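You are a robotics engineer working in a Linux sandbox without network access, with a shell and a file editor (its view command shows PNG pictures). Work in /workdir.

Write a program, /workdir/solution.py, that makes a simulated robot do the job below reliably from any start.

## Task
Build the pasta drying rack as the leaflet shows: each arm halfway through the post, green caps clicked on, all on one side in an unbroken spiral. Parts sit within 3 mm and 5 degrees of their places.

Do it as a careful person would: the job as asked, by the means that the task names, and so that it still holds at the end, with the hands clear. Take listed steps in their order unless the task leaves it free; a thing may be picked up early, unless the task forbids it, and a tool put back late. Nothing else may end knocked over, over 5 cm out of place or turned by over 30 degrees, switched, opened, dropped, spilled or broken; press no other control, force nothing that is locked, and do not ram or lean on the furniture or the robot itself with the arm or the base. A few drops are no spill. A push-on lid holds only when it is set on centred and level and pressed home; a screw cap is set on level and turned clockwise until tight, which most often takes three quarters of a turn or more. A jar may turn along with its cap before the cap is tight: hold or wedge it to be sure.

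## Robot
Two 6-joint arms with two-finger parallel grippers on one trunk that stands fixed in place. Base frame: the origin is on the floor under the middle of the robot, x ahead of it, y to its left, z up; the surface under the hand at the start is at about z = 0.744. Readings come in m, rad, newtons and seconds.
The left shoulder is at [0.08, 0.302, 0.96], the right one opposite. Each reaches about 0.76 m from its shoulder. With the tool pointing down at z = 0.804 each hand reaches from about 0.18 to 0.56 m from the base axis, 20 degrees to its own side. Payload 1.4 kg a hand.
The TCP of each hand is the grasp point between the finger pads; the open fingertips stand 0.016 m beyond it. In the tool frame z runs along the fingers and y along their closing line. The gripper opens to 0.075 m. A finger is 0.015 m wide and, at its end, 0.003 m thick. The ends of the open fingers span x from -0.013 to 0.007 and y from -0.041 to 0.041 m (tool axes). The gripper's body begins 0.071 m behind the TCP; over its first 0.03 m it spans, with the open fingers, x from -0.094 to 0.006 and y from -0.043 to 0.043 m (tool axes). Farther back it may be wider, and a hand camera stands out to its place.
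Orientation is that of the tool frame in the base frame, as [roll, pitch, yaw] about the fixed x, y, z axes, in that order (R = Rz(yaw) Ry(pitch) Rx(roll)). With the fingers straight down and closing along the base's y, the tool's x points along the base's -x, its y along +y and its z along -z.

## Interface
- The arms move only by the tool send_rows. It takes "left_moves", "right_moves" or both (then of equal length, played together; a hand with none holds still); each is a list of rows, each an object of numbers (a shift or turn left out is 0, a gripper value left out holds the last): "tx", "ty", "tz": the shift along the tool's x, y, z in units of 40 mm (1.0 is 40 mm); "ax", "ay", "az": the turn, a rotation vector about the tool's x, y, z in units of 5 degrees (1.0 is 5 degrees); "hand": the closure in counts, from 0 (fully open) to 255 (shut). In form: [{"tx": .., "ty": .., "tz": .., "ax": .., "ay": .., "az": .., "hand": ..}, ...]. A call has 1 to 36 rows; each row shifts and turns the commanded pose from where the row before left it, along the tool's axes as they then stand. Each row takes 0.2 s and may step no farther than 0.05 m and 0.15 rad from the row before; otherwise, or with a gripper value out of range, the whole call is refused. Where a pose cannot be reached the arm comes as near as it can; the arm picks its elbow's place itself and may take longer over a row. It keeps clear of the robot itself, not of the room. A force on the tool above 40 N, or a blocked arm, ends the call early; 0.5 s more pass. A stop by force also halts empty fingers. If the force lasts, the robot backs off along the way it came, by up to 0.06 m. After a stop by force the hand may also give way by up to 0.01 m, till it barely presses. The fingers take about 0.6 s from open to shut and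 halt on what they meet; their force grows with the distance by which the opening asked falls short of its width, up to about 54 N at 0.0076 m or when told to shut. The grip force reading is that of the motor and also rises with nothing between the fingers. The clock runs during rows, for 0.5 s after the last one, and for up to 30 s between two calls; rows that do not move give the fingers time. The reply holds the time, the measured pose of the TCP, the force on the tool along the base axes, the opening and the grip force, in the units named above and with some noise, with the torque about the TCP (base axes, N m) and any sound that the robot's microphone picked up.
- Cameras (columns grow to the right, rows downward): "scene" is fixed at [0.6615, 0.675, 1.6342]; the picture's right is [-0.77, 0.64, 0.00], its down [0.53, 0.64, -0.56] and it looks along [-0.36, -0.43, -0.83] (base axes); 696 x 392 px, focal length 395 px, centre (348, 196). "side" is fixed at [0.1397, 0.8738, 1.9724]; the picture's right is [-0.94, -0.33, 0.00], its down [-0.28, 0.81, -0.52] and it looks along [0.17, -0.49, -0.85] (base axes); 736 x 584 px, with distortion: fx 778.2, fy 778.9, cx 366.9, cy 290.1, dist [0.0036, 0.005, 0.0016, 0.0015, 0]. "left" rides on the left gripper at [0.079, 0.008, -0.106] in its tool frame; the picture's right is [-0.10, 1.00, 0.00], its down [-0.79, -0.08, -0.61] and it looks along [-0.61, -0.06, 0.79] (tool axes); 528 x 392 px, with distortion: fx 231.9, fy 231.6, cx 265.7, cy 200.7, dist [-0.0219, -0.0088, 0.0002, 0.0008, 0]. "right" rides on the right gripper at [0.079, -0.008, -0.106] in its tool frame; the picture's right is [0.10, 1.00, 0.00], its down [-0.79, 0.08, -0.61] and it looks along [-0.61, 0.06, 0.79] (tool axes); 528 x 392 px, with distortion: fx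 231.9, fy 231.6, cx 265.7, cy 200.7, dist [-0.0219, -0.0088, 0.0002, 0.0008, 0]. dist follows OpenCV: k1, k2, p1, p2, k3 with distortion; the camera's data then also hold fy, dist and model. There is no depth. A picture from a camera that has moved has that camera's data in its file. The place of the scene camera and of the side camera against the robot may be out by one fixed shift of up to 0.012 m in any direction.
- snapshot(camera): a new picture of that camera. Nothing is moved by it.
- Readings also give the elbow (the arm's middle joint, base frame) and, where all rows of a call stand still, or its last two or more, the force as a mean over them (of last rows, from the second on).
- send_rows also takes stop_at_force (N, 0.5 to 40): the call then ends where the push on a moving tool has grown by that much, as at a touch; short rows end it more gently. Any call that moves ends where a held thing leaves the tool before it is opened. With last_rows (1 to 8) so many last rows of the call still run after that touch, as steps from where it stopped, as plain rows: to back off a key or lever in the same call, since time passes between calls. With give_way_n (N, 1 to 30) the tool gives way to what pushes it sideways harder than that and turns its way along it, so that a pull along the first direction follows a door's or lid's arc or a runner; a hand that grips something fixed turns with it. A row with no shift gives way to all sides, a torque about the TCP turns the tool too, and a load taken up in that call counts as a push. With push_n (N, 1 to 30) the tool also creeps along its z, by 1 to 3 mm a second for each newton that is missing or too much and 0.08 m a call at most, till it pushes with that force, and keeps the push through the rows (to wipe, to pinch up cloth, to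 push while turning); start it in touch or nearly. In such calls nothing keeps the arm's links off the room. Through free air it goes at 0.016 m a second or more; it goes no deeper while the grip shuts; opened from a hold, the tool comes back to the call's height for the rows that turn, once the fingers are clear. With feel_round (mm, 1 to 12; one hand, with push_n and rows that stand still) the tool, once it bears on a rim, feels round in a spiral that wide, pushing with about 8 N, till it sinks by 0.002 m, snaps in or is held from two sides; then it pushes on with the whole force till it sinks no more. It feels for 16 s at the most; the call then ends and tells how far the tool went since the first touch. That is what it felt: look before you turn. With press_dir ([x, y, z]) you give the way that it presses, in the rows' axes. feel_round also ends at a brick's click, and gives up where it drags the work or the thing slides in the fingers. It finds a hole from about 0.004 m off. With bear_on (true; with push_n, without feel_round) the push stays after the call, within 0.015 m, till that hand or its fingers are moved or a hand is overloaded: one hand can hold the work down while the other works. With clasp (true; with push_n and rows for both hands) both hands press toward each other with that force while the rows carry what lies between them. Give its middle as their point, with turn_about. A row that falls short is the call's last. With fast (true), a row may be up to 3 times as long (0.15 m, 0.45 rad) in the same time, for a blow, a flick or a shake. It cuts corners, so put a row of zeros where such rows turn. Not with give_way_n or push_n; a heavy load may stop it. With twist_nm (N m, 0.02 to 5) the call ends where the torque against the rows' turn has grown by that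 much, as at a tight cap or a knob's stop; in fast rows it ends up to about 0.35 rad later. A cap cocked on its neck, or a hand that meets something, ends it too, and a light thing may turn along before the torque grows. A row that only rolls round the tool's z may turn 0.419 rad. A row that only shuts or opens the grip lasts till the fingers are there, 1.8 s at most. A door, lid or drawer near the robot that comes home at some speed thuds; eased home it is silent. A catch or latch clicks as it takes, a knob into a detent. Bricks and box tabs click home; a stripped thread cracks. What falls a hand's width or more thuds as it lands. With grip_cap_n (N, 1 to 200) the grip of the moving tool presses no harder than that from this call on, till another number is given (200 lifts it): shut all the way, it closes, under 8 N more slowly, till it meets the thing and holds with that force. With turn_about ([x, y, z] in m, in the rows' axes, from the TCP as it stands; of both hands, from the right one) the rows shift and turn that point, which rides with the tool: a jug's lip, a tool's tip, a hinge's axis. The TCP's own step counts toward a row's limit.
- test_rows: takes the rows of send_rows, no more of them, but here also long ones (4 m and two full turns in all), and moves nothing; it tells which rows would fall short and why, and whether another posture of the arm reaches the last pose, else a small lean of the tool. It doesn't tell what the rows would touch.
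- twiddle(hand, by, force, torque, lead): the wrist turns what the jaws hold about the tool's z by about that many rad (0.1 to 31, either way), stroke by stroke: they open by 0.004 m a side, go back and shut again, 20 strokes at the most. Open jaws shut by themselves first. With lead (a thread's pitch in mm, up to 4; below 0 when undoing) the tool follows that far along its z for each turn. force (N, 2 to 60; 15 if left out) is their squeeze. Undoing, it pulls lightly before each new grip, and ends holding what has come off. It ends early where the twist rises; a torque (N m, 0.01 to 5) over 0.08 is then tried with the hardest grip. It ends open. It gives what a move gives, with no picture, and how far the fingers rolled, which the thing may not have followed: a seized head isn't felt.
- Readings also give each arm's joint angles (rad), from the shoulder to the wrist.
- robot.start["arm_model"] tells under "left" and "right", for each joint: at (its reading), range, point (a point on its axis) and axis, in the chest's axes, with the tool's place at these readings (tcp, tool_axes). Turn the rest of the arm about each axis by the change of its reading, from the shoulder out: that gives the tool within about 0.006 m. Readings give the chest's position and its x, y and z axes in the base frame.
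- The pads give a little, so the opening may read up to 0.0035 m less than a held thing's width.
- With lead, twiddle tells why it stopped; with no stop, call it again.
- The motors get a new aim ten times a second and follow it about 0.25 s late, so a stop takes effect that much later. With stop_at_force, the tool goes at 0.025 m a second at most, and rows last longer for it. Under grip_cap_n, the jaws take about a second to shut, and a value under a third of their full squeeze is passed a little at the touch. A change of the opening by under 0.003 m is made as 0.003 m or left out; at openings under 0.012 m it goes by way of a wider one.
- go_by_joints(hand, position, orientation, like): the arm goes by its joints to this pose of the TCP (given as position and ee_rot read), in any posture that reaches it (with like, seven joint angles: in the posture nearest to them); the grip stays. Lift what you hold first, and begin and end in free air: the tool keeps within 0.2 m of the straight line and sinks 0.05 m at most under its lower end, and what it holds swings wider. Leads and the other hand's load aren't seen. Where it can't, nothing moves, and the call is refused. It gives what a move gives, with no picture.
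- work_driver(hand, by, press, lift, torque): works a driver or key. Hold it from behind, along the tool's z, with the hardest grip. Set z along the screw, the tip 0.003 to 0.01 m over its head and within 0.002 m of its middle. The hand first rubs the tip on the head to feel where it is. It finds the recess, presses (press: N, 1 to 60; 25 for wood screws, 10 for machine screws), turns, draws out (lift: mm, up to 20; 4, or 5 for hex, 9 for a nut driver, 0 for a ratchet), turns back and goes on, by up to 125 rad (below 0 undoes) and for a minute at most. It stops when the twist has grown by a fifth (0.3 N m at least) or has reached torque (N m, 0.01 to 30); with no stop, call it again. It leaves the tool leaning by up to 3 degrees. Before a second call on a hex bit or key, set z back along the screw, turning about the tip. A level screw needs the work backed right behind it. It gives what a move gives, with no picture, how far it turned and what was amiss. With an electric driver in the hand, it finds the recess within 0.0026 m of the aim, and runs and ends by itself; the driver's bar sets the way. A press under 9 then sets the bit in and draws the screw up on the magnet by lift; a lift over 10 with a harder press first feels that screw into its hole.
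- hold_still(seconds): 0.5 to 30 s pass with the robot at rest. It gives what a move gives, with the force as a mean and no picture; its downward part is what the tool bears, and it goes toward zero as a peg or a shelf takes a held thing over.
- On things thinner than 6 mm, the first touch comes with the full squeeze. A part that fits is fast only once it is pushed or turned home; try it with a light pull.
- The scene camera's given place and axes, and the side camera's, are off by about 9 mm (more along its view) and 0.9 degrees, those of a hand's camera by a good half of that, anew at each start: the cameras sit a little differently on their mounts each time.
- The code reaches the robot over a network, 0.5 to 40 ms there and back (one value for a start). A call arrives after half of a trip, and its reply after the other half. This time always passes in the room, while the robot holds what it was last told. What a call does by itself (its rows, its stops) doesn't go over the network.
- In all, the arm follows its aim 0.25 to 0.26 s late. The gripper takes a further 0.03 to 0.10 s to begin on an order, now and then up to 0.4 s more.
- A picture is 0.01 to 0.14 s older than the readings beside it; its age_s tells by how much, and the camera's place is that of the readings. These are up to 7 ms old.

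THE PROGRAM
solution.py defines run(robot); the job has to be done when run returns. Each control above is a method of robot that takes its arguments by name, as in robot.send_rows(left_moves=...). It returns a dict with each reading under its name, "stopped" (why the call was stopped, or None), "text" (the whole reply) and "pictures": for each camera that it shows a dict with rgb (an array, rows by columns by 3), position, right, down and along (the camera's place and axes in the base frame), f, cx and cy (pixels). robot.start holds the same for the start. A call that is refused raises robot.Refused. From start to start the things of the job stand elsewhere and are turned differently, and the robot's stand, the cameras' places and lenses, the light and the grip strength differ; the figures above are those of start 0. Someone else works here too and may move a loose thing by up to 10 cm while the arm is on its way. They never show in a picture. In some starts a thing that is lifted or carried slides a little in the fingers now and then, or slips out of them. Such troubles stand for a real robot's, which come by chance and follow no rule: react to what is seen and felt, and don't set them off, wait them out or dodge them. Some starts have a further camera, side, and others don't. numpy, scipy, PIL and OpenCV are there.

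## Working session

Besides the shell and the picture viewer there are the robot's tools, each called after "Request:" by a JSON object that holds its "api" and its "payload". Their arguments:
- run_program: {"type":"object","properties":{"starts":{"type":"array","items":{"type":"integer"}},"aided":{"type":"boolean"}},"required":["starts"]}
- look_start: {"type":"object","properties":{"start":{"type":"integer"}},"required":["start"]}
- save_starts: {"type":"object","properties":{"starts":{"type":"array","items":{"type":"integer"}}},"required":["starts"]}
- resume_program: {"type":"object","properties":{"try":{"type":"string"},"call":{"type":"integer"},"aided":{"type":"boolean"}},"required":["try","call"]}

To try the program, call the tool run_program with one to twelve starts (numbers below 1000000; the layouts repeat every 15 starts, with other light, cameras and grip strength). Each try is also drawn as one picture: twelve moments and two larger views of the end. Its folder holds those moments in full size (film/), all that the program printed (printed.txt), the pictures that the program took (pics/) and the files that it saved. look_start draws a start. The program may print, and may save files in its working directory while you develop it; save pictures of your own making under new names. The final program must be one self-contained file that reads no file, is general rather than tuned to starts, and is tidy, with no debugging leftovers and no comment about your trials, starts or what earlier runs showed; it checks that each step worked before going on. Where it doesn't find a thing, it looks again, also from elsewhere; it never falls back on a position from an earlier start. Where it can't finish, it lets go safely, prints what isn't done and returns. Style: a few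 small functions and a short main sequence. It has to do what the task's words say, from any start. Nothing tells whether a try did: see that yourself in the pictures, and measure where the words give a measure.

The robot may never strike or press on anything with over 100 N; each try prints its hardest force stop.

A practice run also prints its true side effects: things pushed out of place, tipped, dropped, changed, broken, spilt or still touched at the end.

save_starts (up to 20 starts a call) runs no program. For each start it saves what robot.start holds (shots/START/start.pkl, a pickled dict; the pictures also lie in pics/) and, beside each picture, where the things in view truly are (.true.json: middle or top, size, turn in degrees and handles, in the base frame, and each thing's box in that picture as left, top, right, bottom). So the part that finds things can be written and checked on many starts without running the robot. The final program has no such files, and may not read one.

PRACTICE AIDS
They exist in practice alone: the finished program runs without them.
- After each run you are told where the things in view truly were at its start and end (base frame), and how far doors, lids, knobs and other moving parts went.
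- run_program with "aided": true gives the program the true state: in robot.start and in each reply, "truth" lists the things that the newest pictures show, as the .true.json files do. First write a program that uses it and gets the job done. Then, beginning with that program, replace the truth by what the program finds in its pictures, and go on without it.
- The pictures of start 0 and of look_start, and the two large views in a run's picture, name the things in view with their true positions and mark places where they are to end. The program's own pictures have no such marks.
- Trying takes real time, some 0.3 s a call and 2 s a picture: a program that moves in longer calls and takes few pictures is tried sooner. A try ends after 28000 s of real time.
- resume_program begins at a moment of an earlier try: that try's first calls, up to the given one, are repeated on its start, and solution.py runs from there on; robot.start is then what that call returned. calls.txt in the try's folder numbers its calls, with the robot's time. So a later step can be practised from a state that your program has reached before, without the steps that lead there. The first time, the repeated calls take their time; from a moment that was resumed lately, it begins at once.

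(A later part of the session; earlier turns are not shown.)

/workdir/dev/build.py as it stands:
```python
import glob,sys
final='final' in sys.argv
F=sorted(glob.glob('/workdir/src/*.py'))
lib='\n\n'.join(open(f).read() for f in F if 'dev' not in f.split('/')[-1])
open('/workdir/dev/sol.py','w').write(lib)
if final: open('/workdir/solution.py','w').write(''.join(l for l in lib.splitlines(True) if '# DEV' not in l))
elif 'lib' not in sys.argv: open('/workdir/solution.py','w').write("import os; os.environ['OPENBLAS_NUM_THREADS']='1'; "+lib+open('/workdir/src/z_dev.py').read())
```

```bash
cd /workdir && python3 dev/build.py && cat src/i_handling.py
```

```text
# ---------------------------------------------------------------- taking and letting go

OPENING, POST_OPENING = 0.044, 0.068
OTHER = {LEFT: RIGHT, RIGHT: LEFT}


def opening(name):
    return POST_OPENING if name == "post" else OPENING


def best_of(options, merit, what, enough=0.02):
    """The option with the most merit beyond its cost; options come as (cost, option)."""
    best, best_value = None, -np.inf
    for cost, option in sorted(options, key=lambda pair: pair[0]):
        if enough - cost <= best_value:
            break
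        value = min(merit(option), enough)
        if value > 0.003 and value - cost > best_value:
            best, best_value = option, value - cost
            note = round(value / MM), round(cost / MM)  # DEV
    if best is None:
        raise NoWay("no way to " + what)
    LOG('  best', what, note)  # DEV
    return best


def best_roll(space, poses, what, wished=lambda roll: ROOMY):
    """The roll of a round thing, in degrees, that makes the tool poses which depend on it easiest."""
    def merit(roll):
        now = space.merit(*poses(roll))
        return now > 0 and min(now, max(wished(roll), 0.006))

    rolls = [(-0.004 * leeway(space.limb.angles(poses(roll)[0])), roll) for roll in range(0, 360, 10)]
    return best_of(rolls, merit, what)


def rod_grasp(along, pitch, roll, pinch=PINCH / 2):
    """A tool pose, in a rod's frame, that pinches it so far along it, leaning toward its far end."""
    return pose(along * MM * Z, roll * DEG * Z) @ pose(turn=pitch * DEG * Y) @ pose(-pinch)


def from_the_top(T):
    """The roll, in degrees, with which a grasp comes down on a rod that has this pose."""
    return heading(-T[2, :2]) / DEG


def holding(world, hand, name, grasp):
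    """The world as it would be with this thing in the hand."""
    world = world.copy()
    world.put(name, hand, inv(grasp))
    return world


def tool_for(world, hand, name, wanted):
    """The tool pose that gives the thing in the hand the wanted pose."""
    return wanted @ inv(world[name]) @ world[hand]


def later_space(rig, hand, world, width=OPENING):
    """The room for the open hand, leaving aside its load and the other arm, which will make way."""
    return rig.space(hand, world=world, width=width, without=[*world.parts(hand), *world.bodies(OTHER[hand] + " foot")])


def picking_merit(space, T):
    return space.merit(raised(T, 0.008), backed(T), raised(T))


def take_hold(rig, hand, name, grasp):
    """Shuts the fingers on a thing, looking on the way whether it is still in its place."""
    world, planned = rig.world, rig.world[name] @ grasp
    rig.grip(hand, opening(name))
    for moved in (2, 1):
        rig.travel(hand, backed(world[name] @ grasp))
        rig.check(hand, [name], moved, if_in_view=True)
        if norm(offset(planned, world[name] @ grasp)[:3]) > 0.02:
            rig.doubtful.add(name)
            raise Setback(name + " has moved")
        if norm(offset(world[hand], backed(world[name] @ grasp))[:3]) < 0.012:
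            break
    rig.glide(hand, backed(world[name] @ grasp, 0.025), speed=0.05)
    rig.check(hand, [name], 0.5, if_in_view=True)
    rig.glide(hand, world[name] @ grasp, speed=0.05)
    rig.settle(hand, world[name] @ grasp, world[name] @ grasp, (2, 1, 1.5))
    if not EMPTY < rig.grip(hand, 0) < (2 * (POST_RADIUS if name == "post" else CAP_RADIUS) + 2) * MM:
        raise Setback(f"the {hand} fingers did not get hold of {name}")


def centre_in_fingers(world, hand, name):
    """Takes in that the pads hold a round thing squarely and midway between them."""
    world.attach(name, hand)
    world.loosen(name, spread((0.7, 2, 0.7), (2, 1, 2)), about=world[hand] @ pose(PINCH))
    held = inv(world[hand]) @ world[name]
    axis = held[:3, 2]
    pinched = held[:3, 3] + axis * ((PINCH - held[:3, 3]) @ axis)
    squared = pose(pinched * [1, 0, 1], np.cross(axis, unit(axis * [1, 0, 1]))) @ pose(-pinched)
    world.constrain(name, hand, world[hand] @ squared @ held, spread((99, 0.3, 99), (0.3, 99, 99)),
                    world[hand] @ pose(pinched, np.arctan2(axis[0], axis[2]) * Y))


def pick(rig, hand, name, grasp):
    """Takes a thing off the table or its rest."""
    park(rig, OTHER[hand])
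    take_hold(rig, hand, name, grasp)
    rig.world.frames[name].seat, rig.taken_from[name] = None, rig.world[name]
    centre_in_fingers(rig.world, hand, name)
    withdraw(rig, hand, raised(rig.world[hand]))


def bring(rig, hand, wanted):
    """Carries the held thing to a pose, and makes up for any slip in the fingers that shows there."""
    world, name = rig.world, rig.held(hand)
    for _ in range(2):
        rig.travel(hand, tool_for(world, hand, name, wanted))
        rig.check(hand, [name], 3.5)
        if norm(offset(world[hand], tool_for(world, hand, name, wanted)) / spread(15, 7)) < 1:
            return


def withdraw(rig, hand, T):
    rig.limbs[hand].refuge = T
    rig.glide(hand, T)


def let_go(rig, hand):
    """Eases any push, opens the fingers and draws them back."""
    world, limb, name = rig.world, rig.limbs[hand], rig.held(hand)
    if limb.push[1].any() or not limb.aim_known:
        rig.glide(hand, world[hand], push=TOUCHING)
    if name:
        rig.release(name)
    rig.grip(hand, POST_OPENING if limb.width > 0.03 else OPENING)
    withdraw(rig, hand, backed(world[hand]))


def feel_in(rig, hand, target, entry, tip, depth, force, views=()):
    """Dabs the held thing at an opening until it goes in; there its frame tip meets the target's frame entry.

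    Given cross views, the other hand watches; as a miss rocks the target, it takes both anew after every second."""
    world, name, camera = rig.world, rig.held(hand), OTHER[hand] if views else hand
    for attempt in range(12):
        aside = 0.7 * np.sqrt(max(attempt - 2, 0)) * np.array([np.cos(2.4 * attempt), np.sin(2.4 * attempt), 0])

        def tool(deep, twist=0):
            place = pose((aside + deep * Z) * MM, twist * DEG * Z)
            return tool_for(world, hand, name, world[target] @ entry @ place @ inv(tip))

        rig.limbs[hand].refuge, fresh_views = tool(-25), () if attempt % 2 else views
        for view, moved, gap in zip(fresh_views, (1.5, 0.2), (12, 8)):
            rig.travel(camera, view)
            review_slide(world, rig.check(camera, [name, target], moved), name)
            rig.glide(hand, tool(-gap))
        rig.glide(hand, tool(-5))
        rig.check(camera, [name, target], 1.5 if attempt and not fresh_views else 0.5)
        if rig.settle(hand, tool(-3), world[target] @ entry, (0.8, 0.8, 2)) > 6:
            break
        before = offset(world[target] @ entry, world[name] @ tip)  # DEV
        rig.glide(hand, tool(3), push=TOUCHING)
        touch = offset(world[target] @ entry, world[name] @ tip)  # DEV
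        push = (world[name] @ tip)[:3, 3], force * (world[target] @ entry)[:3, 2]
        rig.glide(hand, tool(3, 3), tool((3 + depth) / 2, -3), tool(depth), push=push)
        blind = offset(world[target] @ entry, world[name] @ tip)  # DEV
        rig.check(camera, [name, target], 3)
        reached = offset(world[target] @ entry, world[name] @ tip)
        LOG('   dab', before[:3] / MM, touch[:3] / MM, blind[:3] / MM, reached / spread(1, 1))  # DEV
        if reached[2] > max(0.65 * depth, 3.5) * MM and norm(reached[:2]) < 6 * MM:
            return
        rig.glide(hand, tool(-25 if views and attempt % 2 else -5))
    raise Setback(f"{name} and {target} did not go together")


def meetings(rig, grasps):
    """Tool poses for both hands, with their costs, in which they have these grasps of one rod in front of the chest."""
    def tools(hand, place):
        poses = [place @ pose(turn=roll * DEG * Z) @ grasps[hand] for roll in range(0, 360, 15)]
        return [(-0.006 * slack, T) for T in poses if (slack := leeway(rig.limbs[hand].angles(T))) > 0.1]

    middle = pose(-(grasps[LEFT][2, 3] + grasps[RIGHT][2, 3]) / 2 * Z)
    for x, z, slope in itertools.product((0.38, 0.33), (0.97, 1.05, 1.13), (0, -35, 35, -70, 70)):
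        place = pose([x, 0, z], (slope + 90 * np.sign(grasps[RIGHT][2, 3] - grasps[LEFT][2, 3])) * DEG * X) @ middle
        for (left_cost, left), (right_cost, right) in itertools.product(tools(LEFT, place), tools(RIGHT, place)):
            yield 0.01 * (z - x) + 5e-5 * abs(slope) + left_cost + right_cost, {LEFT: left, RIGHT: right}


def hand_over(rig, giver, *grasps, later_merit=lambda grasp: ROOMY):
    """Passes a rod from one hand to the other, which takes it with one of these grasps, from whichever side suits."""
    world, name, taker = rig.world, rig.held(giver), OTHER[giver]
    held = inv(world[name]) @ world[giver]
    spaces = {hand: later_space(rig, hand, world, opening(name)) for hand in HANDS}

    def merit(option):
        poses = {hand: (T, backed(T)) for hand, T in option[1].items()}
        left, right = (Group(spaces[hand].swept(*poses[hand])) for hand in HANDS)
        apart = left.gap(right, ROOMY) - 0.015
        each = (spaces[hand].merit(*poses[hand]) for hand in HANDS)
        return apart > 0 and min(apart, loaded.merit(poses[giver][0]) / 2, *each)

    def taking_grasp():
        def rolled(roll):
            return pose(turn=roll * DEG * Z) @ grasp

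        return rolled(best_roll(rig.space(taker, width=opening(name)),
                                lambda roll: (world[name] @ rolled(roll), backed(world[name] @ rolled(roll))),
                                "take over " + name, wished=lambda roll: later_merit(rolled(roll))))

    park(rig, taker)
    loaded = rig.space(giver)
    options = [(cost, (grasp, tools)) for grasp in grasps for cost, tools in meetings(rig, {giver: held, taker: grasp})]
    grasp, tools = best_of(options, merit, "hand over " + name, 0.018)
    rig.travel(giver, tools[giver])
    rig.check(giver, [name], 3)
    rig.grip(taker, opening(name))
    rig.travel(taker, backed(world[name] @ taking_grasp()))
    rig.check(taker, [name], 2, if_in_view=True)
    take_hold(rig, taker, name, taking_grasp())
    centre_in_fingers(world, taker, name)
    let_go(rig, giver)
    park(rig, giver)


def resting(world, hand, tilt):
    """A stance on the table for the held thing, tilted by so many degrees, in which the fingers close level."""
    name = world.on(hand)[0]
    stance = pose(turn=tilt * DEG * Y) @ pose(turn=(np.pi / 2 - heading((inv(world[name]) @ world[hand])[:3, 1])) * Z)
    return raised(stance, -apply(stance, world.frames[name].shape.points)[:, 2].min())


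def bare_places(rig, name, stance, near, barred=False):
    """Poses, with their costs, in which a thing can rest on a bare part of the table near a point."""
    world = rig.world
    busy = grown(footprint(world.bodies("table").values()) | ~rig.terrain.bare, 0.025) | barred
    spots = GRID[::4, ::4][~busy[::4, ::4]]
    places = [(0.03 * norm(spot - near), world["table"] @ pose([*spot, 0], turn * DEG * Z) @ stance)
              for spot in spots[np.argsort(norm(spots - near, axis=1))[:300]] for turn in range(0, 360, 15)]
    return [(cost, T) for cost, T in places if not busy[cells(apply(T, world.frames[name].shape.points))].any()]


def put_down(rig, hand, places):
    """Sets the held thing down in the best of these places, even if it has swivelled in the fingers."""
    world, limb, name = rig.world, rig.limbs[hand], rig.held(hand)
    space, grasp = rig.space(hand, width=opening(name), without=[name]), inv(world[name]) @ world[hand]
    places = [(cost + 0.002 * np.abs(limb.angles(place @ grasp)[4:]).sum(), place) for cost, place in places]
    place = best_of(places, lambda place: picking_merit(space, place @ grasp), "put down " + name, 0.007)
    with contextlib.suppress(Unseen):
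        bring(rig, hand, raised(place))
    rig.glide(hand, tool_for(world, hand, name, raised(place, 0.008)))
    rig.glide(hand, tool_for(world, hand, name, raised(place, -0.003)), speed=0.02, push=TOUCHING)
    rests = inv(world["table"]) @ place
    rests[:2, 3] = world[name][:2, 3]
    world.put(name, "table", rests)
    let_go(rig, hand)
    rig.check(hand, [name], 4)


def put_back(rig, hand):
    """Returns the held thing to where it was taken from, or else lays it near there."""
    name = rig.held(hand)
    place = rig.taken_from[name]
    park(rig, OTHER[hand])
    rig.doubtful.add(name)
    try:
        put_down(rig, hand, [(0, place @ pose(turn=roll * DEG * Z)) for roll in range(0, 360, 15)])
    except NoWay:
        rig.fallen.add(name)
        put_down(rig, hand, [option for tilt in (90, -90) for option in
                             bare_places(rig, name, resting(rig.world, hand, tilt), place[:2, 3], racks_ground(rig))])
```

Request:
{"api": "run_program", "payload": {"starts": [105000], "aided": true}}

```text
start 105000: the program ran to its end; ended at 1560 s after 1138 calls; force stops 0; side effects: none; picture: runs/047_start105000/film.png
truly, at the start (base frame, m): drying rack base middle [0.411, 0.176, 0.761], turned -17.0 degrees; drying rack post middle [0.414, 0.342, 0.776], turned -95.0 degrees; drying rack arm middle [0.377, -0.06, 0.763], turned -76.0 degrees; drying rack arm middle [0.388, -0.104, 0.763], turned -76.0 degrees; drying rack arm middle [0.398, -0.147, 0.763], turned -76.0 degrees; drying rack arm middle [0.409, -0.192, 0.763], turned -76.0 degrees; drying rack arm middle [0.419, -0.235, 0.763], turned -76.0 degrees; drying rack arm middle [0.43, -0.278, 0.763], turned -76.0 degrees; arm end cap middle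 [0.418, 0.414, 0.754], turned -100.0 degrees; arm end cap middle [0.322, 0.543, 0.754], turned -92.0 degrees; arm end cap middle [0.532, 0.529, 0.754], turned 78.0 degrees; arm end cap middle [0.436, 0.46, 0.754], turned -40.0 degrees; arm end cap middle [0.492, 0.413, 0.754], turned -110.0 degrees; arm end cap middle [0.568, 0.252, 0.754], turned 35.0 degrees; dowel rest middle [0.407, -0.168, 0.753], turned -76.0 degrees; post rest middle [0.424, 0.341, 0.76], turned -95.0 degrees
truly, at the end (base frame, m): drying rack base middle [0.427, 0.119, 0.761], turned -111.0 degrees; drying rack post middle [0.428, 0.119, 0.9], turned 160.0 degrees; drying rack arm middle [0.423, 0.12, 0.901], turned -93.0 degrees; drying rack arm middle [0.425, 0.118, 0.925], turned -65.0 degrees; drying rack arm middle [0.424, 0.115, 0.949], turned -36.0 degrees; drying rack arm middle [0.429, 0.115, 0.997], turned 23.0 degrees; drying rack arm middle [0.427, 0.116, 0.973], turned -5.0 degrees; drying rack arm middle [0.43, 0.117, 1.021], turned -125.0 degrees; arm end cap middle [0.545, 0.175, 0.925], turned -64.0 degrees; arm end cap middle [0.439, 0.248, 0.973], turned 175.0 degrees; arm end cap middle [0.503, 0.223, 0.949], turned 144.0 degrees; arm end cap middle [0.556, 0.113, 0.901], turned -93.0 degrees; arm end cap middle [0.321, 0.193, 1.021], turned 55.0 degrees; arm end cap middle [0.376, 0.238, 0.997], turned 23.0 degrees; brass grinder nut middle [0.388, -0.425, 0.752], turned -95.0 degrees; white burr ring middle [0.3, -0.513, 0.752], turned -95.0 degrees
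END
```

```bash
cd /workdir && grep -n "SETBACK\|STOP\|!!" runs/047_start105000/out.txt | cut -c1-250; diff <(cut -d' ' -f1,4 runs/046_start105000/calls.txt) <(cut -d' ' -f1,4 runs/047_start105000/calls.txt) | head -5; cat dev/harness.py | head -150
```

```text
446:    #362 t468 send l n3 [387.6 247.  958.6] F [-2.0, 15.7, -1.1] w 0.0189 !! ['heard: snap']
505:    #414 t538 send l n3 [452.1 251.6 934.3] F [4.1, 13.0, -0.6] w 0.0185 !! ['heard: snap']
628:    #514 t669 send l n3 [436.2 252.4 912.6] F [1.1, 16.0, 0.0] w 0.0185 !! ['heard: snap']
1047:    #880 t1187 send l n3 [ 382.5  247.6 1027.2] F [-5.6, 10.3, -0.9] w 0.0189 !! ['heard: snap']
1118:    #939 t1265 send l n3 [ 450.9  254.1 1001.2] F [5.1, 14.8, 0.6] w 0.0185 !! ['heard: snap']
1223:    #1028 t1388 send l n3 [435.7 244.6 982.7] F [-0.7, 12.4, -0.5] w 0.0189 !! ['heard: snap']
42,43c42,43
< 42 hold_still
< 43 snapshot
---
> 42 send_rows
"""dev logging for real runs: out.txt, shots.pkl (pictures+world before fit), ck_*.pkl checkpoints; cfg.py chooses steps/resume"""
import pickle,sys,os,time,traceback,numpy as np,cv2,copy,runpy
def install(G):
    G=G['run'].__globals__; globals().update({k:v for k,v in G.items() if k[:2]!='__'})
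    G['run']=lambda robot:run_dev(G,robot)
def short(n): return ''.join(w[0] if not w[-1].isdigit() else w for w in n.split())
def wstate(w): return {n:(f.parent,f.reading,f.local,f.seat) for n,f in w.frames.items()},w.covariance.copy()
def wload(w,st):
    for n,v in st[0].items(): f=w.frames[n]; f.parent,f.reading,f.local=v[:3]; f.seat=v[3] if len(v)>3 else None
    w.covariance=np.array(st[1],float); w.known={}
class Spy:
    def __init__(s,robot): s.r=robot; s.start=robot.start; s.n=0; s.truth=robot.start.get('truth'); s.Refused=robot.Refused; s.t=0
    def __getattr__(s,name):
        def call(**kw):
            r=getattr(s.r,name)(**kw); s.n+=1; s.truth=r.get('truth') or s.truth; s.t=r.get('time_s',s.t)
            if name!='snapshot' and hasattr(s,'rig'): pickle.dump(dict(n=s.n,name=name,kw=kw,r={k:v for k,v in r.items() if k!='pictures'},aim={h:l.aim for h,l in s.rig.limbs.items()}),s.calls); s.calls.flush()
            if name=='snapshot': s.pic=r['pictures'][kw['camera']]; return r
            if name=='hold_still' and not r['stopped']: return r
            h=kw.get('hand') or ('left' if 'left_moves' in kw else 'right'); rows=kw.get(h+'_moves',[])
            ex=[l for l in r['text'].split('\n') if l and not l.startswith(('left_','right_','time_s','chest','left joints','right joints'))]
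            print(f"    #{s.n} t{s.t:.0f} {name[:4]} {h[0]} n{len(rows)}",*[k for k in kw if k[-5:]!='moves' and name=='send_rows'],np.array(r[h+'_position'])*1e3,'F',r[h+'_ft_force'],'w',r[h+'_grip_width'],*(['!!',ex] if ex else []),*(['STOP',r['stopped']] if r['stopped'] else []))
            return r
        return call
def errors(w,th,names):
    out=[]
    for n in names:
        T=[t for t in th or [] if t['name'].endswith(n.split()[0])]
        if not T: continue
        c=apply(w[n],w.frames[n].shape.centre); t=min(T,key=lambda t:norm(c-t['centre']))
        if norm(c-t['centre'])<.04 or n in('base','post'): out.append(f"{short(n)}{np.round((c-t['centre'])/MM).astype(int).tolist()}".replace(' ','')+(f"y{t['yaw']:.0f}t{t['tilt']:.0f}" if n in('base','post') else ''))
    return ' '.join(out)
def run_dev(G,robot):
    np.set_printoptions(precision=1,suppress=True,linewidth=200)
    cfg=runpy.run_path('/workdir/dev/cfg.py'); out=sys.stdout; sys.stdout=open('out.txt','w',buffering=1)
    spy=Spy(robot); S=int(os.getcwd().split('start')[-1].split('_')[0]); first=0; cur=[0]; t0=time.time()
    if cfg.get('RESUME'):
        d=os.path.dirname(cfg['RESUME']); st=pickle.load(open(cfg['RESUME'],'rb')); spy.start=pickle.load(open(d+'/start.pkl','rb'))
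    pickle.dump(dict(spy.start),open('start.pkl','wb'))
    rig=spy.rig=Rig(spy); spy.calls=open('calls.pkl','wb'); shots=open('shots.pkl','wb'); G['LOG']=print
    if cfg.get('RESUME'):
        wload(rig.world,st['world']); rig.__dict__.update(st['rig']); rig.terrain.__dict__.update(st['terrain']); first=st['step']; spy.n=st['n']
        for h in HANDS: rig.limbs[h].__dict__.update(st[h])
    def checkpoint(rig,tag):
        st=dict(world=wstate(rig.world),rig={k:v for k,v in rig.__dict__.items() if k not in('robot','world','terrain','limbs')},terrain=rig.terrain.__dict__,step=cur[0],n=spy.n)
        for h in HANDS: st[h]={k:v for k,v in rig.limbs[h].__dict__.items() if k!='world'}
        st['rig']['reply']=dict(rig.reply); pickle.dump(st,open(f'ck_{spy.n}_{tag}.pkl','wb'))
    G['CHECKPOINT']=checkpoint; pic0=Rig.picture; fit0=G['fit']; depth=[0]
    def picture(self,camera):
        p=pic0(self,camera); a,b=wstate(self.world); pickle.dump(dict(n=spy.n,cam=camera,pic=spy.pic,world=(a,b.astype(np.float32)),truth=spy.truth),shots); shots.flush(); return p
    def fit(w,p,names,*a,**k):
        depth[0]+=1
        try: sh=fit0(w,p,names,*a,**k)
        finally: depth[0]-=1
        if w is rig.world and not depth[0]:
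            key=[n for n in sh if w.frames[n].parent in HANDS or n in('base','post')]; sh0=sh; sh={n:v for n,v in sh.items() if n in key or v<.5 or w.rides_on(n,'base')}
            print(f'   see#{spy.n}',p.camera[:5],' '.join(f'{short(n)}:{v*100:.0f}' for n,v in sh.items()),'|',errors(w,spy.truth,key)); sh=sh0
        return sh
    Rig.picture=picture; G['fit']=fit
    try:
        if 'setup' in cfg: cfg['setup'](G,rig,spy,S)
        if 'experiment' in cfg: cfg['experiment'](G,rig,spy,S); return
        for i,(step,*args) in list(enumerate(STEPS))[first:cfg.get('LAST')]:
            cur[0]=i; print(f'STEP {i} {step.__name__} {args} call {spy.n} t {spy.t:.0f} real {time.time()-t0:.0f}'); checkpoint(rig,f'step{i}')
            persist(rig,step,*args)
        cur[0]+=1; checkpoint(rig,'end'); print('END',file=out)
    except Exception as e:
        traceback.print_exc(file=sys.stdout); print('FAILED step',cur[0],repr(e)[:150],file=out)
```

```bash
cd /workdir && grep -n "^STEP" runs/047_start105000/out.txt | head -8; awk '/^STEP 4/,/^STEP 5/' runs/047_start105000/out.txt | cut -c1-170 | head -60; cat > solution.py <<'E'
import cv2
def run(robot):
    for c in ("scene","side","left","right"):
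        try:
            r=robot.snapshot(camera=c)
            cv2.imwrite("v_%s.png"%c, r["pictures"][c]["rgb"][...,::-1])
        except Exception as e: pass
    print({k:r[k] for k in r if k.endswith(("position","width","rot"))})
E
```

```text
1:STEP 0 look_around [] call 0 t 0 real 0
76:STEP 1 gather_caps [] call 28 t 39 real 40
104:STEP 2 mount_post [] call 52 t 67 real 67
166:STEP 3 slide_rack [] call 107 t 135 real 157
188:STEP 4 mount_first_arm [] call 128 t 157 real 182
243:STEP 5 mount_arm [0] call 181 t 232 real 280
245:STEP 6 mount_arm [1] call 181 t 232 real 280
347:STEP 7 mount_arm [2] call 271 t 357 real 440
STEP 4 mount_first_arm [] call 128 t 157 real 182
ARM 0 95
  best take an arm (16, 3)
    #129 t162 send l n16 [ 275.2  375.7 1056.2] F [-2.2, -0.9, -1.2] w 0.0683
    #130 t164 send r n2 [ 270.  -378.8 1059.5] F [0.6, -0.6, -0.4] w 0.0441
    #131 t167 send r n12 [259.1 -84.2 819. ] F [-1.4, -2.3, 0.2] w 0.0441
   see#133 right b:100 | b[7,1,2]y-10t0
    #134 t170 send r n5 [258.8 -84.8 793.7] F [-0.2, 0.4, 0.1] w 0.0441
   see#136 right b:75 | b[7,2,2]y-10t0
    #137 t172 send r n5 [256.4 -86.5 768.8] F [0.0, 0.9, 0.5] w 0.0441
   settle right [ 0.2 -0.1 -0.7]
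    #138 t174 send r n2 [255.1 -87.  767.5] F [1.7, 0.6, 1.7] w 0.0185
    #139 t175 send r n6 [257.1 -88.1 817.5] F [2.7, 3.1, -2.2] w 0.0185
  best thread arm 0 (26, 4)
    #140 t181 send r n21 [ 461.1 -180.1  899.8] F [2.4, 2.5, -2.9] w 0.0185
   see#142 right a0:95 | a0[8,2,1]
    #143 t188 send l n19 [533.  126.1 985.9] F [-6.3, -0.7, -2.1] w 0.0683
   see#145 left  b:100 p:94 a0:94 | b[7,3,1]y-10t0 p[6,3,2]y-100t0 a0[7,1,1]
    #146 t190 send r n3 [ 456.  -160.8  906.6] F [0.2, 0.2, 3.1] w 0.0185
    #147 t195 send l n21 [ 420.1   16.5 1027.2] F [7.9, -4.3, 4.5] w 0.0683
   see#149 left  b:98 p:86 a0:96 | b[6,2,1]y-10t0 p[6,3,2]y-100t0 a0[8,0,1]
    #150 t198 send r n1 [ 455.9 -156.2  906.8] F [-0.1, -1.3, -0.4] w 0.0185
    #151 t198 send r n1 [ 455.3 -152.9  907.3] F [0.3, -0.5, -0.9] w 0.0185
   see#153 left  b:95 p:83 a0:95 a4:45 | b[6,2,1]y-10t0 p[6,3,2]y-100t0 a0[7,0,1]
   settle right [-0.7  0.9 -1.8]
    #154 t201 send r n1 [ 455.8 -151.6  907.4] F [0.0, -1.2, -3.6] w 0.0185
   settle right [ 1.1 -0.6 -0.5]
    #155 t201 send r n1 [ 455.4 -150.7  906.9] F [-0.2, -0.5, -0.5] w 0.0185
   settle right [ 0.8 -0.8  0.5]
    #156 t202 send r n1 [ 455.5 -150.7  908.1] F [0.4, 0.8, -1.5] w 0.0185
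   settle right [-0.1  0.4  0.6]
    #157 t203 send r n1 [ 454.  -146.1  907.2] F [0.1, -1.9, -0.4] w 0.0185
    #158 t205 send r n7 [ 454.1 -136.2  907.9] F [0.3, 0.0, -1.8] w 0.0185
   see#160 left  b:95 p:84 a0:96 a3:48 a4:42 | b[6,2,1]y-10t0 p[6,2,2]y-100t0 a0[7,1,2]
   dab [-0.1  0.4 -2.4] [-0.6  0.2  2.2] [-1.5 -1.1 12. ] [-1.3 -1.1 11.5  0.2 -0.4 -0.3]
    #161 t208 send r n4 [ 452.3 -122.3  909.1] F [-2.6, -1.6, 0.7] w 0.0185
   see#163 left  b:95 p:84 a0:94 a3:27 | b[6,2,1]y-10t0 p[6,2,1]y-100t0 a0[7,0,1]
  entered [-1.2 -0.1 -1.1]
  entered [-1.2 -0.1 -1.1]
    #165 t212 send r n6 [447.9 -91.3 913.7] F [-0.6, -1.5, -0.2] w 0.0185
   see#167 left  b:98 p:84 a0:86 a2:31 | b[6,2,1]y-10t0 p[6,2,1]y-100t0 a0[7,0,1]
  thread -93 [ -0.6  -2.  -93.7  -1.    0.3   0.2]
    #168 t215 send r n6 [444.5 -61.1 914.7] F [0.0, -1.5, 0.8] w 0.0185
   see#170 left  b:98 p:85 a0:86 a1:18 a2:0 | b[6,2,1]y-10t0 p[6,2,1]y-100t0 a0[7,1,1]
  thread -63 [ -0.3  -1.6 -63.8  -1.3   0.5   0.3]
    #171 t218 send r n6 [441.1 -31.4 914.5] F [0.4, -1.8, 0.1] w 0.0185
   see#173 left  b:81 p:80 a0:94 | b[6,2,1]y-10t0 p[6,2,1]y-100t0 a0[7,0,1]
  thread -33 [ -0.3  -0.9 -34.   -1.2   0.4   0.2]
    #174 t221 send r n6 [438.  -1. 915.] F [-0.5, -2.2, 0.3] w 0.0185
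   see#176 left  b:84 p:79 a0:85 | b[6,2,1]y-10t0 p[6,2,1]y-100t0 a0[7,1,2]
  thread -3 [ 0.1 -0.6 -3.2 -1.2  0.5  0.3]
    #177 t224 send r n2 [438.   -0.7 915.4] F [-0.3, -1.3, 0.3] w 0.0437
    #178 t226 send r n6 [391.1  -2.  930.1] F [0.3, 0.9, 0.2] w 0.0437
   see#180 left  b:88 p:78 a0:89 | b[6,2,1]y-10t0 p[6,2,1]y-100t0
    #181 t232 send l n19 [ 273.2  374.5 1057.3] F [2.8, 0.8, 3.3] w 0.0683
STEP 5 mount_arm [0] call 181 t 232 real 280
```

Request:
{"api": "resume_program", "payload": {"try": "046_start105000", "call": 221}}

```text
start 105000: the program ran to its end; ended at 306 s after 4 calls; force stops 0; side effects: rack arm2 is still touched; picture: runs/048_start105000/film.png
truly, at the start (base frame, m): drying rack base middle [0.411, 0.176, 0.761], turned -17.0 degrees; drying rack post middle [0.414, 0.342, 0.776], turned -95.0 degrees; drying rack arm middle [0.377, -0.06, 0.763], turned -76.0 degrees; drying rack arm middle [0.388, -0.104, 0.763], turned -76.0 degrees; drying rack arm middle [0.398, -0.147, 0.763], turned -76.0 degrees; drying rack arm middle [0.409, -0.192, 0.763], turned -76.0 degrees; drying rack arm middle [0.419, -0.235, 0.763], turned -76.0 degrees; drying rack arm middle [0.43, -0.278, 0.763], turned -76.0 degrees; arm end cap middle [0.418, 0.414, 0.754], turned -100.0 degrees; arm end cap middle [0.322, 0.543, 0.754], turned -92.0 degrees; arm end cap middle [0.532, 0.529, 0.754], turned 78.0 degrees; arm end cap middle [0.436, 0.46, 0.754], turned -40.0 degrees; arm end cap middle [0.492, 0.413, 0.754], turned -110.0 degrees; arm end cap middle [0.568, 0.252, 0.754], turned 35.0 degrees; dowel rest middle [0.407, -0.168, 0.753], turned -76.0 degrees; post rest middle [0.424, 0.341, 0.76], turned -95.0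 degrees
truly, at the end (base frame, m): drying rack base middle [0.446, 0.129, 0.761], turned -8.0 degrees; drying rack post middle [0.446, 0.129, 0.9], turned -98.0 degrees; drying rack arm middle [0.377, -0.06, 0.763], turned -76.0 degrees; drying rack arm middle [0.306, 0.387, 1.075], turned 104.0 degrees; drying rack arm middle [0.398, -0.147, 0.763], turned -76.0 degrees; drying rack arm middle [0.409, -0.192, 0.763], turned -76.0 degrees; drying rack arm middle [0.419, -0.235, 0.763], turned -76.0 degrees; drying rack arm middle [0.43, -0.278, 0.763], turned -76.0 degrees; arm end cap middle [0.418, 0.414, 0.754], turned -100.0 degrees; arm end cap middle [0.322, 0.543, 0.754], turned -92.0 degrees; arm end cap middle [0.532, 0.529, 0.754], turned 78.0 degrees; arm end cap middle [0.436, 0.46, 0.754], turned -40.0 degrees; arm end cap middle [0.492, 0.413, 0.754], turned -110.0 degrees; arm end cap middle [0.552, 0.396, 0.754], turned 54.0 degrees; brass grinder nut middle [0.388, -0.425, 0.752], turned -95.0 degrees; white burr ring middle [0.3, -0.513, 0.752], turned -95.0 degrees
{}
```

```bash
cd /workdir && ls runs/048_start105000 runs/048_start105000/pics runs/048_start105000/film | head -60; awk '/^STEP 1 /,/^STEP 2/' runs/047_start105000/out.txt | cut -c1-170; sed -n 25,130p runs/046_start105000/calls.txt | awk '{printf "%s:%s%s ",$1,substr($4,1,2),int($2)}'
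```

```text
runs/048_start105000:
calls.txt
film
film.png
pics
printed.txt
solution.py
v_left.png
v_right.png
v_scene.png
v_side.png

runs/048_start105000/film:
00_0s.png
01_18s.png
02_45s.png
03_65s.png
04_83s.png
05_103s.png
06_133s.png
07_156s.png
08_185s.png
09_219s.png
10_277s.png
11_306s.png

runs/048_start105000/pics:
257_scene.json
257_scene.png
258_side.json
258_side.png
259_left.json
259_left.png
260_right.json
260_right.png
STEP 1 gather_caps [] call 28 t 39 real 40
  best move cap 5 (15, 0)
    #29 t41 send l n2 [ 473.7  372.5 1076.5] F [-0.3, -0.5, 1.0] w 0.0441
    #30 t43 send l n10 [553.3 255.3 803.1] F [0.1, 0.0, 1.4] w 0.0441
   see#32 left  b:99 p:83 | b[7,1,1]y-17t0 p[7,3,1]y-95t90
    #33 t46 send l n5 [559.2 252.5 781.5] F [-2.0, 1.0, 0.3] w 0.0441
   see#35 left  b:100 p:62 | b[7,1,1]y-17t0 p[8,3,1]y-95t90
    #36 t49 send l n5 [567.7 251.  760.1] F [3.9, 0.3, -0.1] w 0.0441
   settle left [-0.9 -1.2 -2.8]
    #37 t50 send l n1 [569.8 253.4 759.1] F [-5.9, 0.2, 0.8] w 0.0441
   settle left [-2.3  0.  -1.2]
    #38 t50 send l n1 [569.7 253.2 759.2] F [-1.5, -0.1, 2.8] w 0.0441
   settle left [-2.2  0.  -1.3]
    #39 t51 send l n1 [569.9 253.8 759.5] F [6.6, -0.5, 3.0] w 0.0441
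   settle left [-2.5  0.3 -1.6]
    #40 t52 send l n1 [569.6 253.1 759.1] F [-2.6, 0.1, 0.9] w 0.0441
   settle left [-2.1 -0.1 -1.3]
    #41 t53 send l n2 [569.5 252.9 759.1] F [-0.7, 0.2, 1.2] w 0.0185
    #42 t55 send l n6 [566.  253.4 800. ] F [-1.2, 0.7, -1.1] w 0.0185
  best put down cap 5 (7, 2)
    #43 t56 go_b l n0 [566.4 251.6 800.5] F [7.6, -1.2, -0.6] w 0.0185
    #44 t59 send l n10 [551.1 396.6 804.2] F [-7.2, -1.6, -0.8] w 0.0185
   see#46 left  p:98 c5:100 | p[7,3,1]y-95t90 c5[7,4,0]
    #47 t62 send l n5 [551.4 398.  766.4] F [-0.2, -0.1, -0.2] w 0.0185
    #48 t63 send l n5 [550.7 398.6 759.3] F [-1.6, 0.1, 3.1] w 0.0185
    #49 t64 send l n2 [551.2 402.6 760. ] F [0.9, 0.9, 2.2] w 0.0434
    #50 t66 send l n6 [533.4 397.6 803.7] F [2.4, -0.2, -0.7] w 0.0434
   see#52 left  b:10 p:97 | b[8,1,2]y-17t0 p[8,3,2]y-95t90
STEP 2 mount_post [] call 52 t 67 real 67
25:se38 26:ho39 27:sn39 28:se41 29:se42 30:se45 31:ho46 32:sn46 33:se48 34:ho49 35:sn49 36:se51 37:se52 38:se52 39:se54 40:se55 41:se59 42:ho60 43:sn60 44:se62 45:se63 46:se64 47:se66 48:ho67 49:sn67 50:se70 51:se73 52:ho74 53:sn74 54:se76 55:ho77 56:sn77 57:se79 58:se79 59:se80 60:se82 61:se87 62:ho88 63:sn88 64:se94 65:ho95 66:sn95 67:se96 68:se103 69:ho104 70:sn104 71:se105 72:se106 73:ho107 74:sn107 75:se108 76:se110 77:ho111 78:sn111 79:se112 80:se113 81:ho114 82:sn114 83:se115 84:se116 85:se118 86:ho119 87:sn119 88:se120 89:se125 90:ho126 91:sn126 92:se127 93:se132 94:ho133 95:sn133 96:se135 97:se135 98:ho136 99:sn136 100:se137 101:se138 102:se139 103:se140 104:se140 105:se142 106:ho143 107:sn143 108:se145 109:se145 110:ho146 111:sn146 112:se147 113:se148 114:se149 115:se151 116:ho152 117:sn152 118:se153 119:go155 120:se159 121:ho160 122:sn160 123:se162 124:se166 125:ho167 126:sn167 127:se168 128:se169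 129:ho170 130:sn170 
```

```bash
cd /workdir && cat src/k_arms.py | sed -n 1,215p
```

```text
# ---------------------------------------------------------------- holding arms, turning the rack

HEAD, TAIL = -1, 1
CAP_SEAT = ARM_END - CAP_HALF
TURNING_FORCE, POST_ROCKS = 4.0, 1.3 * DEG


def end_grasps(world, arm, end):
    """Grasps of one end of an arm, with their costs."""
    flip = pose(turn=np.pi * X * (end == TAIL))
    along = CAP_SEAT if end == HEAD or world.on(arm) else ARM_TIP - 12
    top = from_the_top(world[arm] @ flip)
    return [((abs(roll) + 2 * abs(pitch - 55)) * 3e-5, flip @ rod_grasp(-along, pitch, top + roll))
            for pitch in range(25, 101, 15) for roll in range(-105, 106, 15)]


def holding_merit(space, T):
    return space.merit(T, backed(T))


def hold_end(rig, hand, arm, end, grasp=None):
    world, space = rig.world, rig.space(hand, width=OPENING)
    if grasp is None:
        grasp = best_of(end_grasps(world, arm, end), lambda grasp: holding_merit(space, world[arm] @ grasp),
                        "hold " + arm, 0.011)
    name = world.on(arm)[0] if end == TAIL and world.on(arm) else arm
    take_hold(rig, hand, name, inv(world[name]) @ world[arm] @ grasp)


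def off_centre(world, arm):
    """How far an arm has gone beyond the middle of its hole."""
    return offset(world["post"] @ world.frames[arm].seat[1], world[arm])[2]


def slide_arm(rig, hand, camera):
    """Slides the held arm to near the middle of its hole. Friction rocks the post, so it is led a little downhill."""
    world, arm = rig.world, rig.held(hand)
    level = unit(world[arm][:3, 2] * (X + Y))

    def slide(way):
        goal, axis = off_centre(world, arm) + way, unit(level - np.sign(way) * POST_ROCKS * Z)
        middle = (world["post"] @ world.frames[arm].seat[1])[:3, 3]
        motion = pose(middle + goal * axis, np.cross(world[arm][:3, 2], axis)) @ pose(-world[arm][:3, 3])
        rig.glide(hand, motion @ world[hand], speed=0.05, push=TOUCHING)
        rig.check(camera, ["post", arm], 2)
        LOG('  thread', round(goal / MM), offset(world["post"] @ world.frames[arm].seat[1], world[arm]) / spread(1, 1))  # DEV
        return abs(off_centre(world, arm) - goal) < 0.01

    for _ in range(10):
        way = np.clip(-off_centre(world, arm), -0.031, 0.031)
        if abs(way) < 0.006:
            return
        if not slide(way):
            slide(-0.01 * np.sign(way))
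    raise Setback(arm + " is stuck in the post")


def watch(rig, hand, arm):
    """The camera with which to watch a hand slide an arm: that of the other hand, if it can get a view."""
    world, home = rig.world, pose(-off_centre(rig.world, arm) * rig.world[arm][:3, 2]) @ rig.world[hand]
    free = -np.sign(offset(world[arm], world[hand])[2]) * Z
    with contextlib.suppress(NoWay):
        rig.look_from(OTHER[hand], arm, [-0.07 * free, 0.135 * free], distances=(0.25, 0.3), pitches=(20, 35, 50),
                      reserved=rig.space(hand).swept(backed(world[hand]), home, backed(home)))
        return OTHER[hand]
    LOG('  best', 'NO VIEW ' + arm, (0, 0))  # DEV
    return hand


def centre_and_let_go(rig, hand, arm, moved):
    """Slides the arm that a hand has hold of to the middle of its hole."""
    world, camera = rig.world, watch(rig, hand, arm)
    rig.check(camera, [arm, "post"], moved)
    world.attach(arm, hand)
    slide_arm(rig, hand, camera)
    for attempt in range(6):
        LOG('  centre', round(off_centre(world, arm) / MM, 1))  # DEV
        if abs(off_centre(world, arm)) < (0.7 + 0.1 * attempt) * MM:
            break
        rig.settle(hand, pose(-off_centre(world, arm) * world[arm][:3, 2]) @ world[hand], world[arm], (4, 4, 0.5))
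        rig.check(camera, [arm, "post"])
    let_go(rig, hand)
    rig.check(camera, [arm, "post"])
    LOG('  centre end', round(off_centre(world, arm) / MM, 1))  # DEV


def centre_arm(rig, arm):
    """Takes a threaded arm by the handiest end and centres it."""
    ways = sorted(itertools.product(HANDS, (HEAD, TAIL)),
                  key=lambda way: norm(apply(rig.world[arm], way[1] * 0.13 * Z) - FOOT[way[0]][:3, 3]))
    for hand, end in ways:
        with contextlib.suppress(NoWay):
            hold_end(rig, hand, arm, end)
            break
    else:
        raise NoWay("no way to hold " + arm)
    centre_and_let_go(rig, hand, arm, moved=1)
    park(rig, *HANDS)


def plan_stroke(rig, turn):
    """The most of a turn that can be done at once: its angle, the arm, the left hand's end and both grasps."""
    world, count, margin = rig.world, int(abs(turn) / (10 * DEG)) + 1, (10 - rig.setbacks) * MM
    stages = [move_rack(world.copy(), 0, turn * i / count) for i in range(count + 1)]
    spaces = {hand: [later_space(rig, hand, stage) for stage in stages] for hand in HANDS}

    def share(hand, arm, grasp):
        merits = (holding_merit(space, stage[arm] @ grasp) for space, stage in zip(spaces[hand], stages))
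        return (len(list(itertools.takewhile(lambda merit: merit > margin, merits))) - 1) / count

    def start(arm, end):
        return np.sign(turn) * wrap(heading(end * world[arm][:3, 2]) - np.pi / 2)

    strokes, ideal = [], -min(abs(turn) / 2, 40 * DEG)
    levers = sorted(itertools.product(world.on("post"), (HEAD, TAIL)), key=lambda lever: abs(start(*lever) - ideal))
    for rank, (arm, end) in enumerate(lever for lever in levers if -110 < start(*lever) / DEG < 72):
        if strokes and (rank > 2 or strokes[-1][0] == turn):
            break
        most = min(1, (75 * DEG - start(arm, end)) / abs(turn))
        with contextlib.suppress(NoWay):
            grasps = {hand: best_of(end_grasps(world, arm, end * SIDE[hand]), functools.partial(share, hand, arm),
                                    "turn the rack", most) for hand in HANDS}
            strokes.append((turn * min(most, *(share(hand, arm, grasps[hand]) for hand in HANDS)), arm, end, grasps))
    if not strokes:
        raise NoWay("no way to turn the rack")
    return max(strokes, key=lambda stroke: abs(stroke[0]))


def swing(rig, turn, force):
    """Both hands, on the ends of an arm, go round the post and push along their way; gives how far they got."""
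    world, paths, pushes = rig.world, {}, {}
    before = np.array([apply(world[hand], PINCH / 2) for hand in HANDS])
    post, rows = world["post"][:3, 3], int(abs(turn) / (3.5 * DEG)) + 2
    motions = [pose(post, turn * (i + 1) / rows * Z) @ pose(-post) for i in range(rows)]
    for hand, pinch in zip(HANDS, before):
        path = rig.limbs[hand].line([motion @ world[hand] for motion in motions])
        paths[hand] = [piece[-1] for piece in np.split(path, rows)]
        pushes[hand] = pinch, force * np.cross(Z, unit((pinch - post) * (X + Y)))
    try:
        rig.follow(paths, pushes)
    finally:
        after = np.array([apply(world[hand], PINCH / 2) for hand in HANDS])
        turned = wrap(heading(after[0] - after[1]) - heading(before[0] - before[1]))
        move_rack(world, np.mean(after - before, axis=0), turned)
    LOG('  swing', round(turn / DEG, 1), round(turned / DEG, 1), np.mean(after - before, axis=0) / MM)  # DEV
    return turned


def turn_rack(rig, k, direction):
    """Turns the rack, with a hand on each end of an arm, until hole k points this way."""
    world = rig.world
    for tolerance in (4, 10, 10, 12, 12):
        turn = wrap(direction - hole_heading(world["post"], k))
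        LOG('turn', round(turn / DEG))  # DEV
        if abs(turn) < tolerance * DEG:
            return
        stroke, arm, end, grasps = plan_stroke(rig, turn)
        park(rig, RIGHT)
        for hand in HANDS:
            hold_end(rig, hand, arm, end * SIDE[hand], grasps[hand])
        slack = 3 * DEG * np.sign(stroke)
        left = stroke + slack
        for force in TURNING_FORCE * np.array([1, 1.3, 1.6]):
            if left / slack > 1:
                left -= swing(rig, left, force * np.sign(stroke))
        swing(rig, -slack, 0)
        let_go(rig, LEFT)
        centre_and_let_go(rig, RIGHT, arm, moved=5)
        park(rig, LEFT)
    raise Setback("the rack did not turn")


def facing(rig, k, window, directions, plan):
    """Makes a plan for work at hole k; the rack is turned if the hole points badly or the work keeps failing."""
    if not rig.threaded:
        return plan()
    now, leniency = hole_heading(rig.world["post"], k) / DEG, 3 * max(rig.setbacks - 1, 0)
    if not window[0] - leniency < now < window[1] + leniency:
        turn_rack(rig, k, directions[0] * DEG)
    elif rig.setbacks in (4, 6):
        turn_rack(rig, k, max(directions, key=lambda direction: abs(direction - now)) * DEG)
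    for direction in directions[1:]:
        with contextlib.suppress(NoWay):
            return plan()
        turn_rack(rig, k, direction * DEG)
    return plan()


# ---------------------------------------------------------------- threading arms

TIP = pose(ARM_TIP * MM * Z)
THROUGH = ARM_TIP + POST_RADIUS
PLAY_IN_HOLE = spread((0.4, 0.4, 100), (1, 1, 1000))
ROLLS = sorted(range(-105, 106, 15), key=abs)
ARM_HOLDS = [(abs(pitch - 65) * 1e-4 + (along + CAP_SEAT) * 2e-4, (along, pitch))
             for along in (-CAP_SEAT, -62) for pitch in range(40, 101, 5)]
MAKESHIFT_HOLDS = (LEFT, 120), (RIGHT, -CAP_SEAT), (RIGHT, -62), (LEFT, 0), (RIGHT, 0), (RIGHT, 120), (LEFT, -CAP_SEAT)
BY_THE_TIP = pose(turn=np.pi * X) @ rod_grasp(-120, 55, 0), rod_grasp(120, 120, 0)
BY_THE_MIDDLE = pose(turn=np.pi * X) @ rod_grasp(0, 80, 0), rod_grasp(0, 90, 0)


def in_hole(k, depth, roll):
    return hole(k) @ pose((depth - THROUGH) * MM * Z, roll * DEG * Z)


def upright_roll(world, arm):
    """The roll in its hole with which the hand that holds an arm is right above it."""
    return -heading((inv(world[arm]) @ world[RIGHT])[:3, 2]) / DEG


def threading_poses(world, arm, k, roll):
    poses = [tool_for(world, RIGHT, arm, world["post"] @ in_hole(k, depth, roll)) for depth in (-25, 70, THROUGH)]
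    return poses + [backed(poses[-1])]
```

```bash
cd /workdir && cat src/k_arms.py | sed -n 215,320p; python3 - <<'E'
import cv2,numpy as np,glob
d='runs/048_start105000/'
fs=[d+'film/08_185s.png',d+'film/09_219s.png',d+'film/10_277s.png',d+'v_side.png',d+'v_left.png',d+'v_scene.png']
im=[cv2.resize(cv2.imread(f),(600,400)) for f in fs]
cv2.imwrite('tmp/a.png',np.vstack([np.hstack(im[:3]),np.hstack(im[3:])]))
E
```

```text
def threading_merit(world, room, arm, k, grasp):
    later = holding(world, RIGHT, arm, grasp)
    run_up = room.above_ground(apply(world["post"] @ in_hole(k, -25, 0), ARM.points))
    return min(run_up, max(room.merit(*threading_poses(later, arm, k, roll)) for roll in ROLLS))


def first_hole(world):
    """The rack cannot be turned until it has an arm, so that goes into the lowest hole that points a handy way."""
    return next((k for k in (0, 1) if hole_heading(world["post"], k) > 33 * DEG), 2)


def first_arm_merit(rig, quarter):
    """How much room the first arm would have, with the post in this quarter of its socket."""
    world = move_rack(rig.world.copy(), np.r_[rig.spot, 0] - rig.world["base"][:3, 3], 0)
    stand_post(world, quarter)
    room, k = later_space(rig, RIGHT, world), first_hole(world)
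    return max(threading_merit(world, room, ARMS[0], k, rod_grasp(-CAP_SEAT, pitch, 0)) for pitch in (50, 65, 80))


def threading_grasp(rig, arm, k):
    merit = functools.partial(threading_merit, rig.world, later_space(rig, RIGHT, rig.world), arm, k)
    return best_of([(cost / 2, rod_grasp(*hold, 0)) for cost, hold in ARM_HOLDS], merit, "thread " + arm)


def plan_arm(rig, k):
    """The hand, the loose arm and the grasp for hole k; arms that lie in the rack's way come first."""
    world = rig.world
    loose = sorted(at_hand(world, [arm for arm in ARMS if arm not in rig.threaded.values()]),
                   key=lambda arm: (arm in world.on("arm rest"), norm(world[arm][:2, 3] - rig.spot)))
    for arm in loose:
        if arm in world.on("table") and norm(apply(inv(world["base"]) @ world[arm], ARM.points), axis=1).min() < 0.15:
            with contextlib.suppress(NoWay):
                return best_hold(rig, k, [arm])
    return best_hold(rig, k, loose)


def best_hold(rig, k, loose):
    """The hand, the one of these arms and the grasp that suit hole k best; if need be, the grasp is changed later."""
    world, spaces = rig.world, {hand: later_space(rig, hand, rig.world) for hand in HANDS}
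    later_merit = functools.cache(lambda *hold: threading_merit(world, spaces[RIGHT], loose[0], k, rod_grasp(*hold, 0)))

    def grasp(arm, along, pitch, roll=0):
        low = apply(inv(world["table"]) @ world[arm], along * MM * Z)[2] < 0.014
        return rod_grasp(along, pitch, from_the_top(world[arm]) + roll, PINCH * (1.4 if low else 0.5))

    def merit_now(option):
        return 2 * picking_merit(spaces[option[0]], world[option[1]] @ grasp(*option[1:]))

    options = [(cost + 0.001 * i, (RIGHT, arm, *hold)) for i, arm in enumerate(loose) for cost, hold in ARM_HOLDS]
    try:
        option = best_of(options, lambda option: min(merit_now(option), later_merit(*option[2:])), "take an arm", 0.016)
    except NoWay:
        threading_grasp(rig, loose[0], k)
        options = [(0.002 * (i + j) + (abs(pitch - 80) + 3 * abs(roll)) * 1e-4, (hand, arm, along, pitch, roll))
                   for i, arm in enumerate(loose) for j, (hand, along) in enumerate(MAKESHIFT_HOLDS)
                   for pitch in range(40, 141, 10) for roll in range(-60, 61, 12)]
        option = best_of(options, merit_now, "take an arm", 0.016)
    return option[0], option[1], grasp(*option[1:])


def regrip_arm(rig, arm, k):
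    """Passes an arm from hand to hand until the right one holds it as hole k needs."""
    world = rig.world
    for _ in range(4):
        hand, room = world.frames[arm].parent, later_space(rig, RIGHT, world)
        grasp = inv(world[arm]) @ world[hand]
        if hand == RIGHT and grasp[2, 3] < 0.003 and threading_merit(world, room, arm, k, grasp) > 0.003:
            return
        if hand == LEFT and grasp[2, 3] > -0.03:
            hand_over(rig, hand, threading_grasp(rig, arm, k))
        else:
            hand_over(rig, hand, *(BY_THE_TIP if grasp[2, 3] < 0.05 else BY_THE_MIDDLE))
    raise NoWay(f"no way to hold {arm} for threading")


def seen_from_above(rig, arm):
    """The world as the scene camera has it; if post or held arm show badly, the arm may have glanced off the post."""
    picture, seen, parts = rig.picture("scene"), rig.world.copy(), [*rig.world.parts("base"), arm]
    shares = fit(seen.copy(), picture, parts, needed=0)
    if min(shares.get("post", 1), shares.get(arm, 1)) < 0.65:
        seen.unsettle(["post"], 6)
        seen.loosen(arm, spread(0, 3 * Z), about=pose(seen[RIGHT][:3, 3]))
        fit(seen, picture, parts, needed=0.6)
    return seen


def thread_arm(rig, k):
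    world, arm, room = rig.world, rig.held(RIGHT), later_space(rig, RIGHT, rig.world)
    roll = best_of([(abs(roll) * 5e-5, upright_roll(world, arm) + roll) for roll in ROLLS],
                   lambda roll: room.merit(*threading_poses(world, arm, k, roll)), "thread " + arm, 0.03)
    park(rig, LEFT)
    bring(rig, RIGHT, world["post"] @ in_hole(k, -25, roll))
    way = rig.space(RIGHT).swept(*threading_poses(world, arm, k, roll))
    views = rig.cross_views(LEFT, arm, apply(TIP, [0.013 * Z, -0.02 * Z]), reserved=way)
    feel_in(rig, RIGHT, "post", in_hole(k, 0.5, roll) @ TIP, TIP, depth=11, force=0.5, views=views)
    rig.glide(RIGHT, tool_for(world, RIGHT, arm, world["post"] @ in_hole(k, 28, roll)), speed=0.05, push=TOUCHING)
    rig.check(LEFT, ["post", arm], 2)
    for seen in (world, seen_from_above(rig, arm)):
        LOG('  entered', offset(seen["post"] @ in_hole(k, 28, 0) @ TIP, seen[arm] @ TIP)[:3] / MM)  # DEV
        if norm(offset(seen["post"] @ in_hole(k, 28, roll) @ TIP, seen[arm] @ TIP)[:3]) > 0.012:
            raise Setback(arm + " did not go into its hole")
    rig.threaded[k], world.frames[arm].seat = arm, ("post", in_hole(k, THROUGH, roll), PLAY_IN_HOLE)
    slide_arm(rig, RIGHT, LEFT)
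    let_go(rig, RIGHT)
    rig.check(LEFT, ["post", arm])
```

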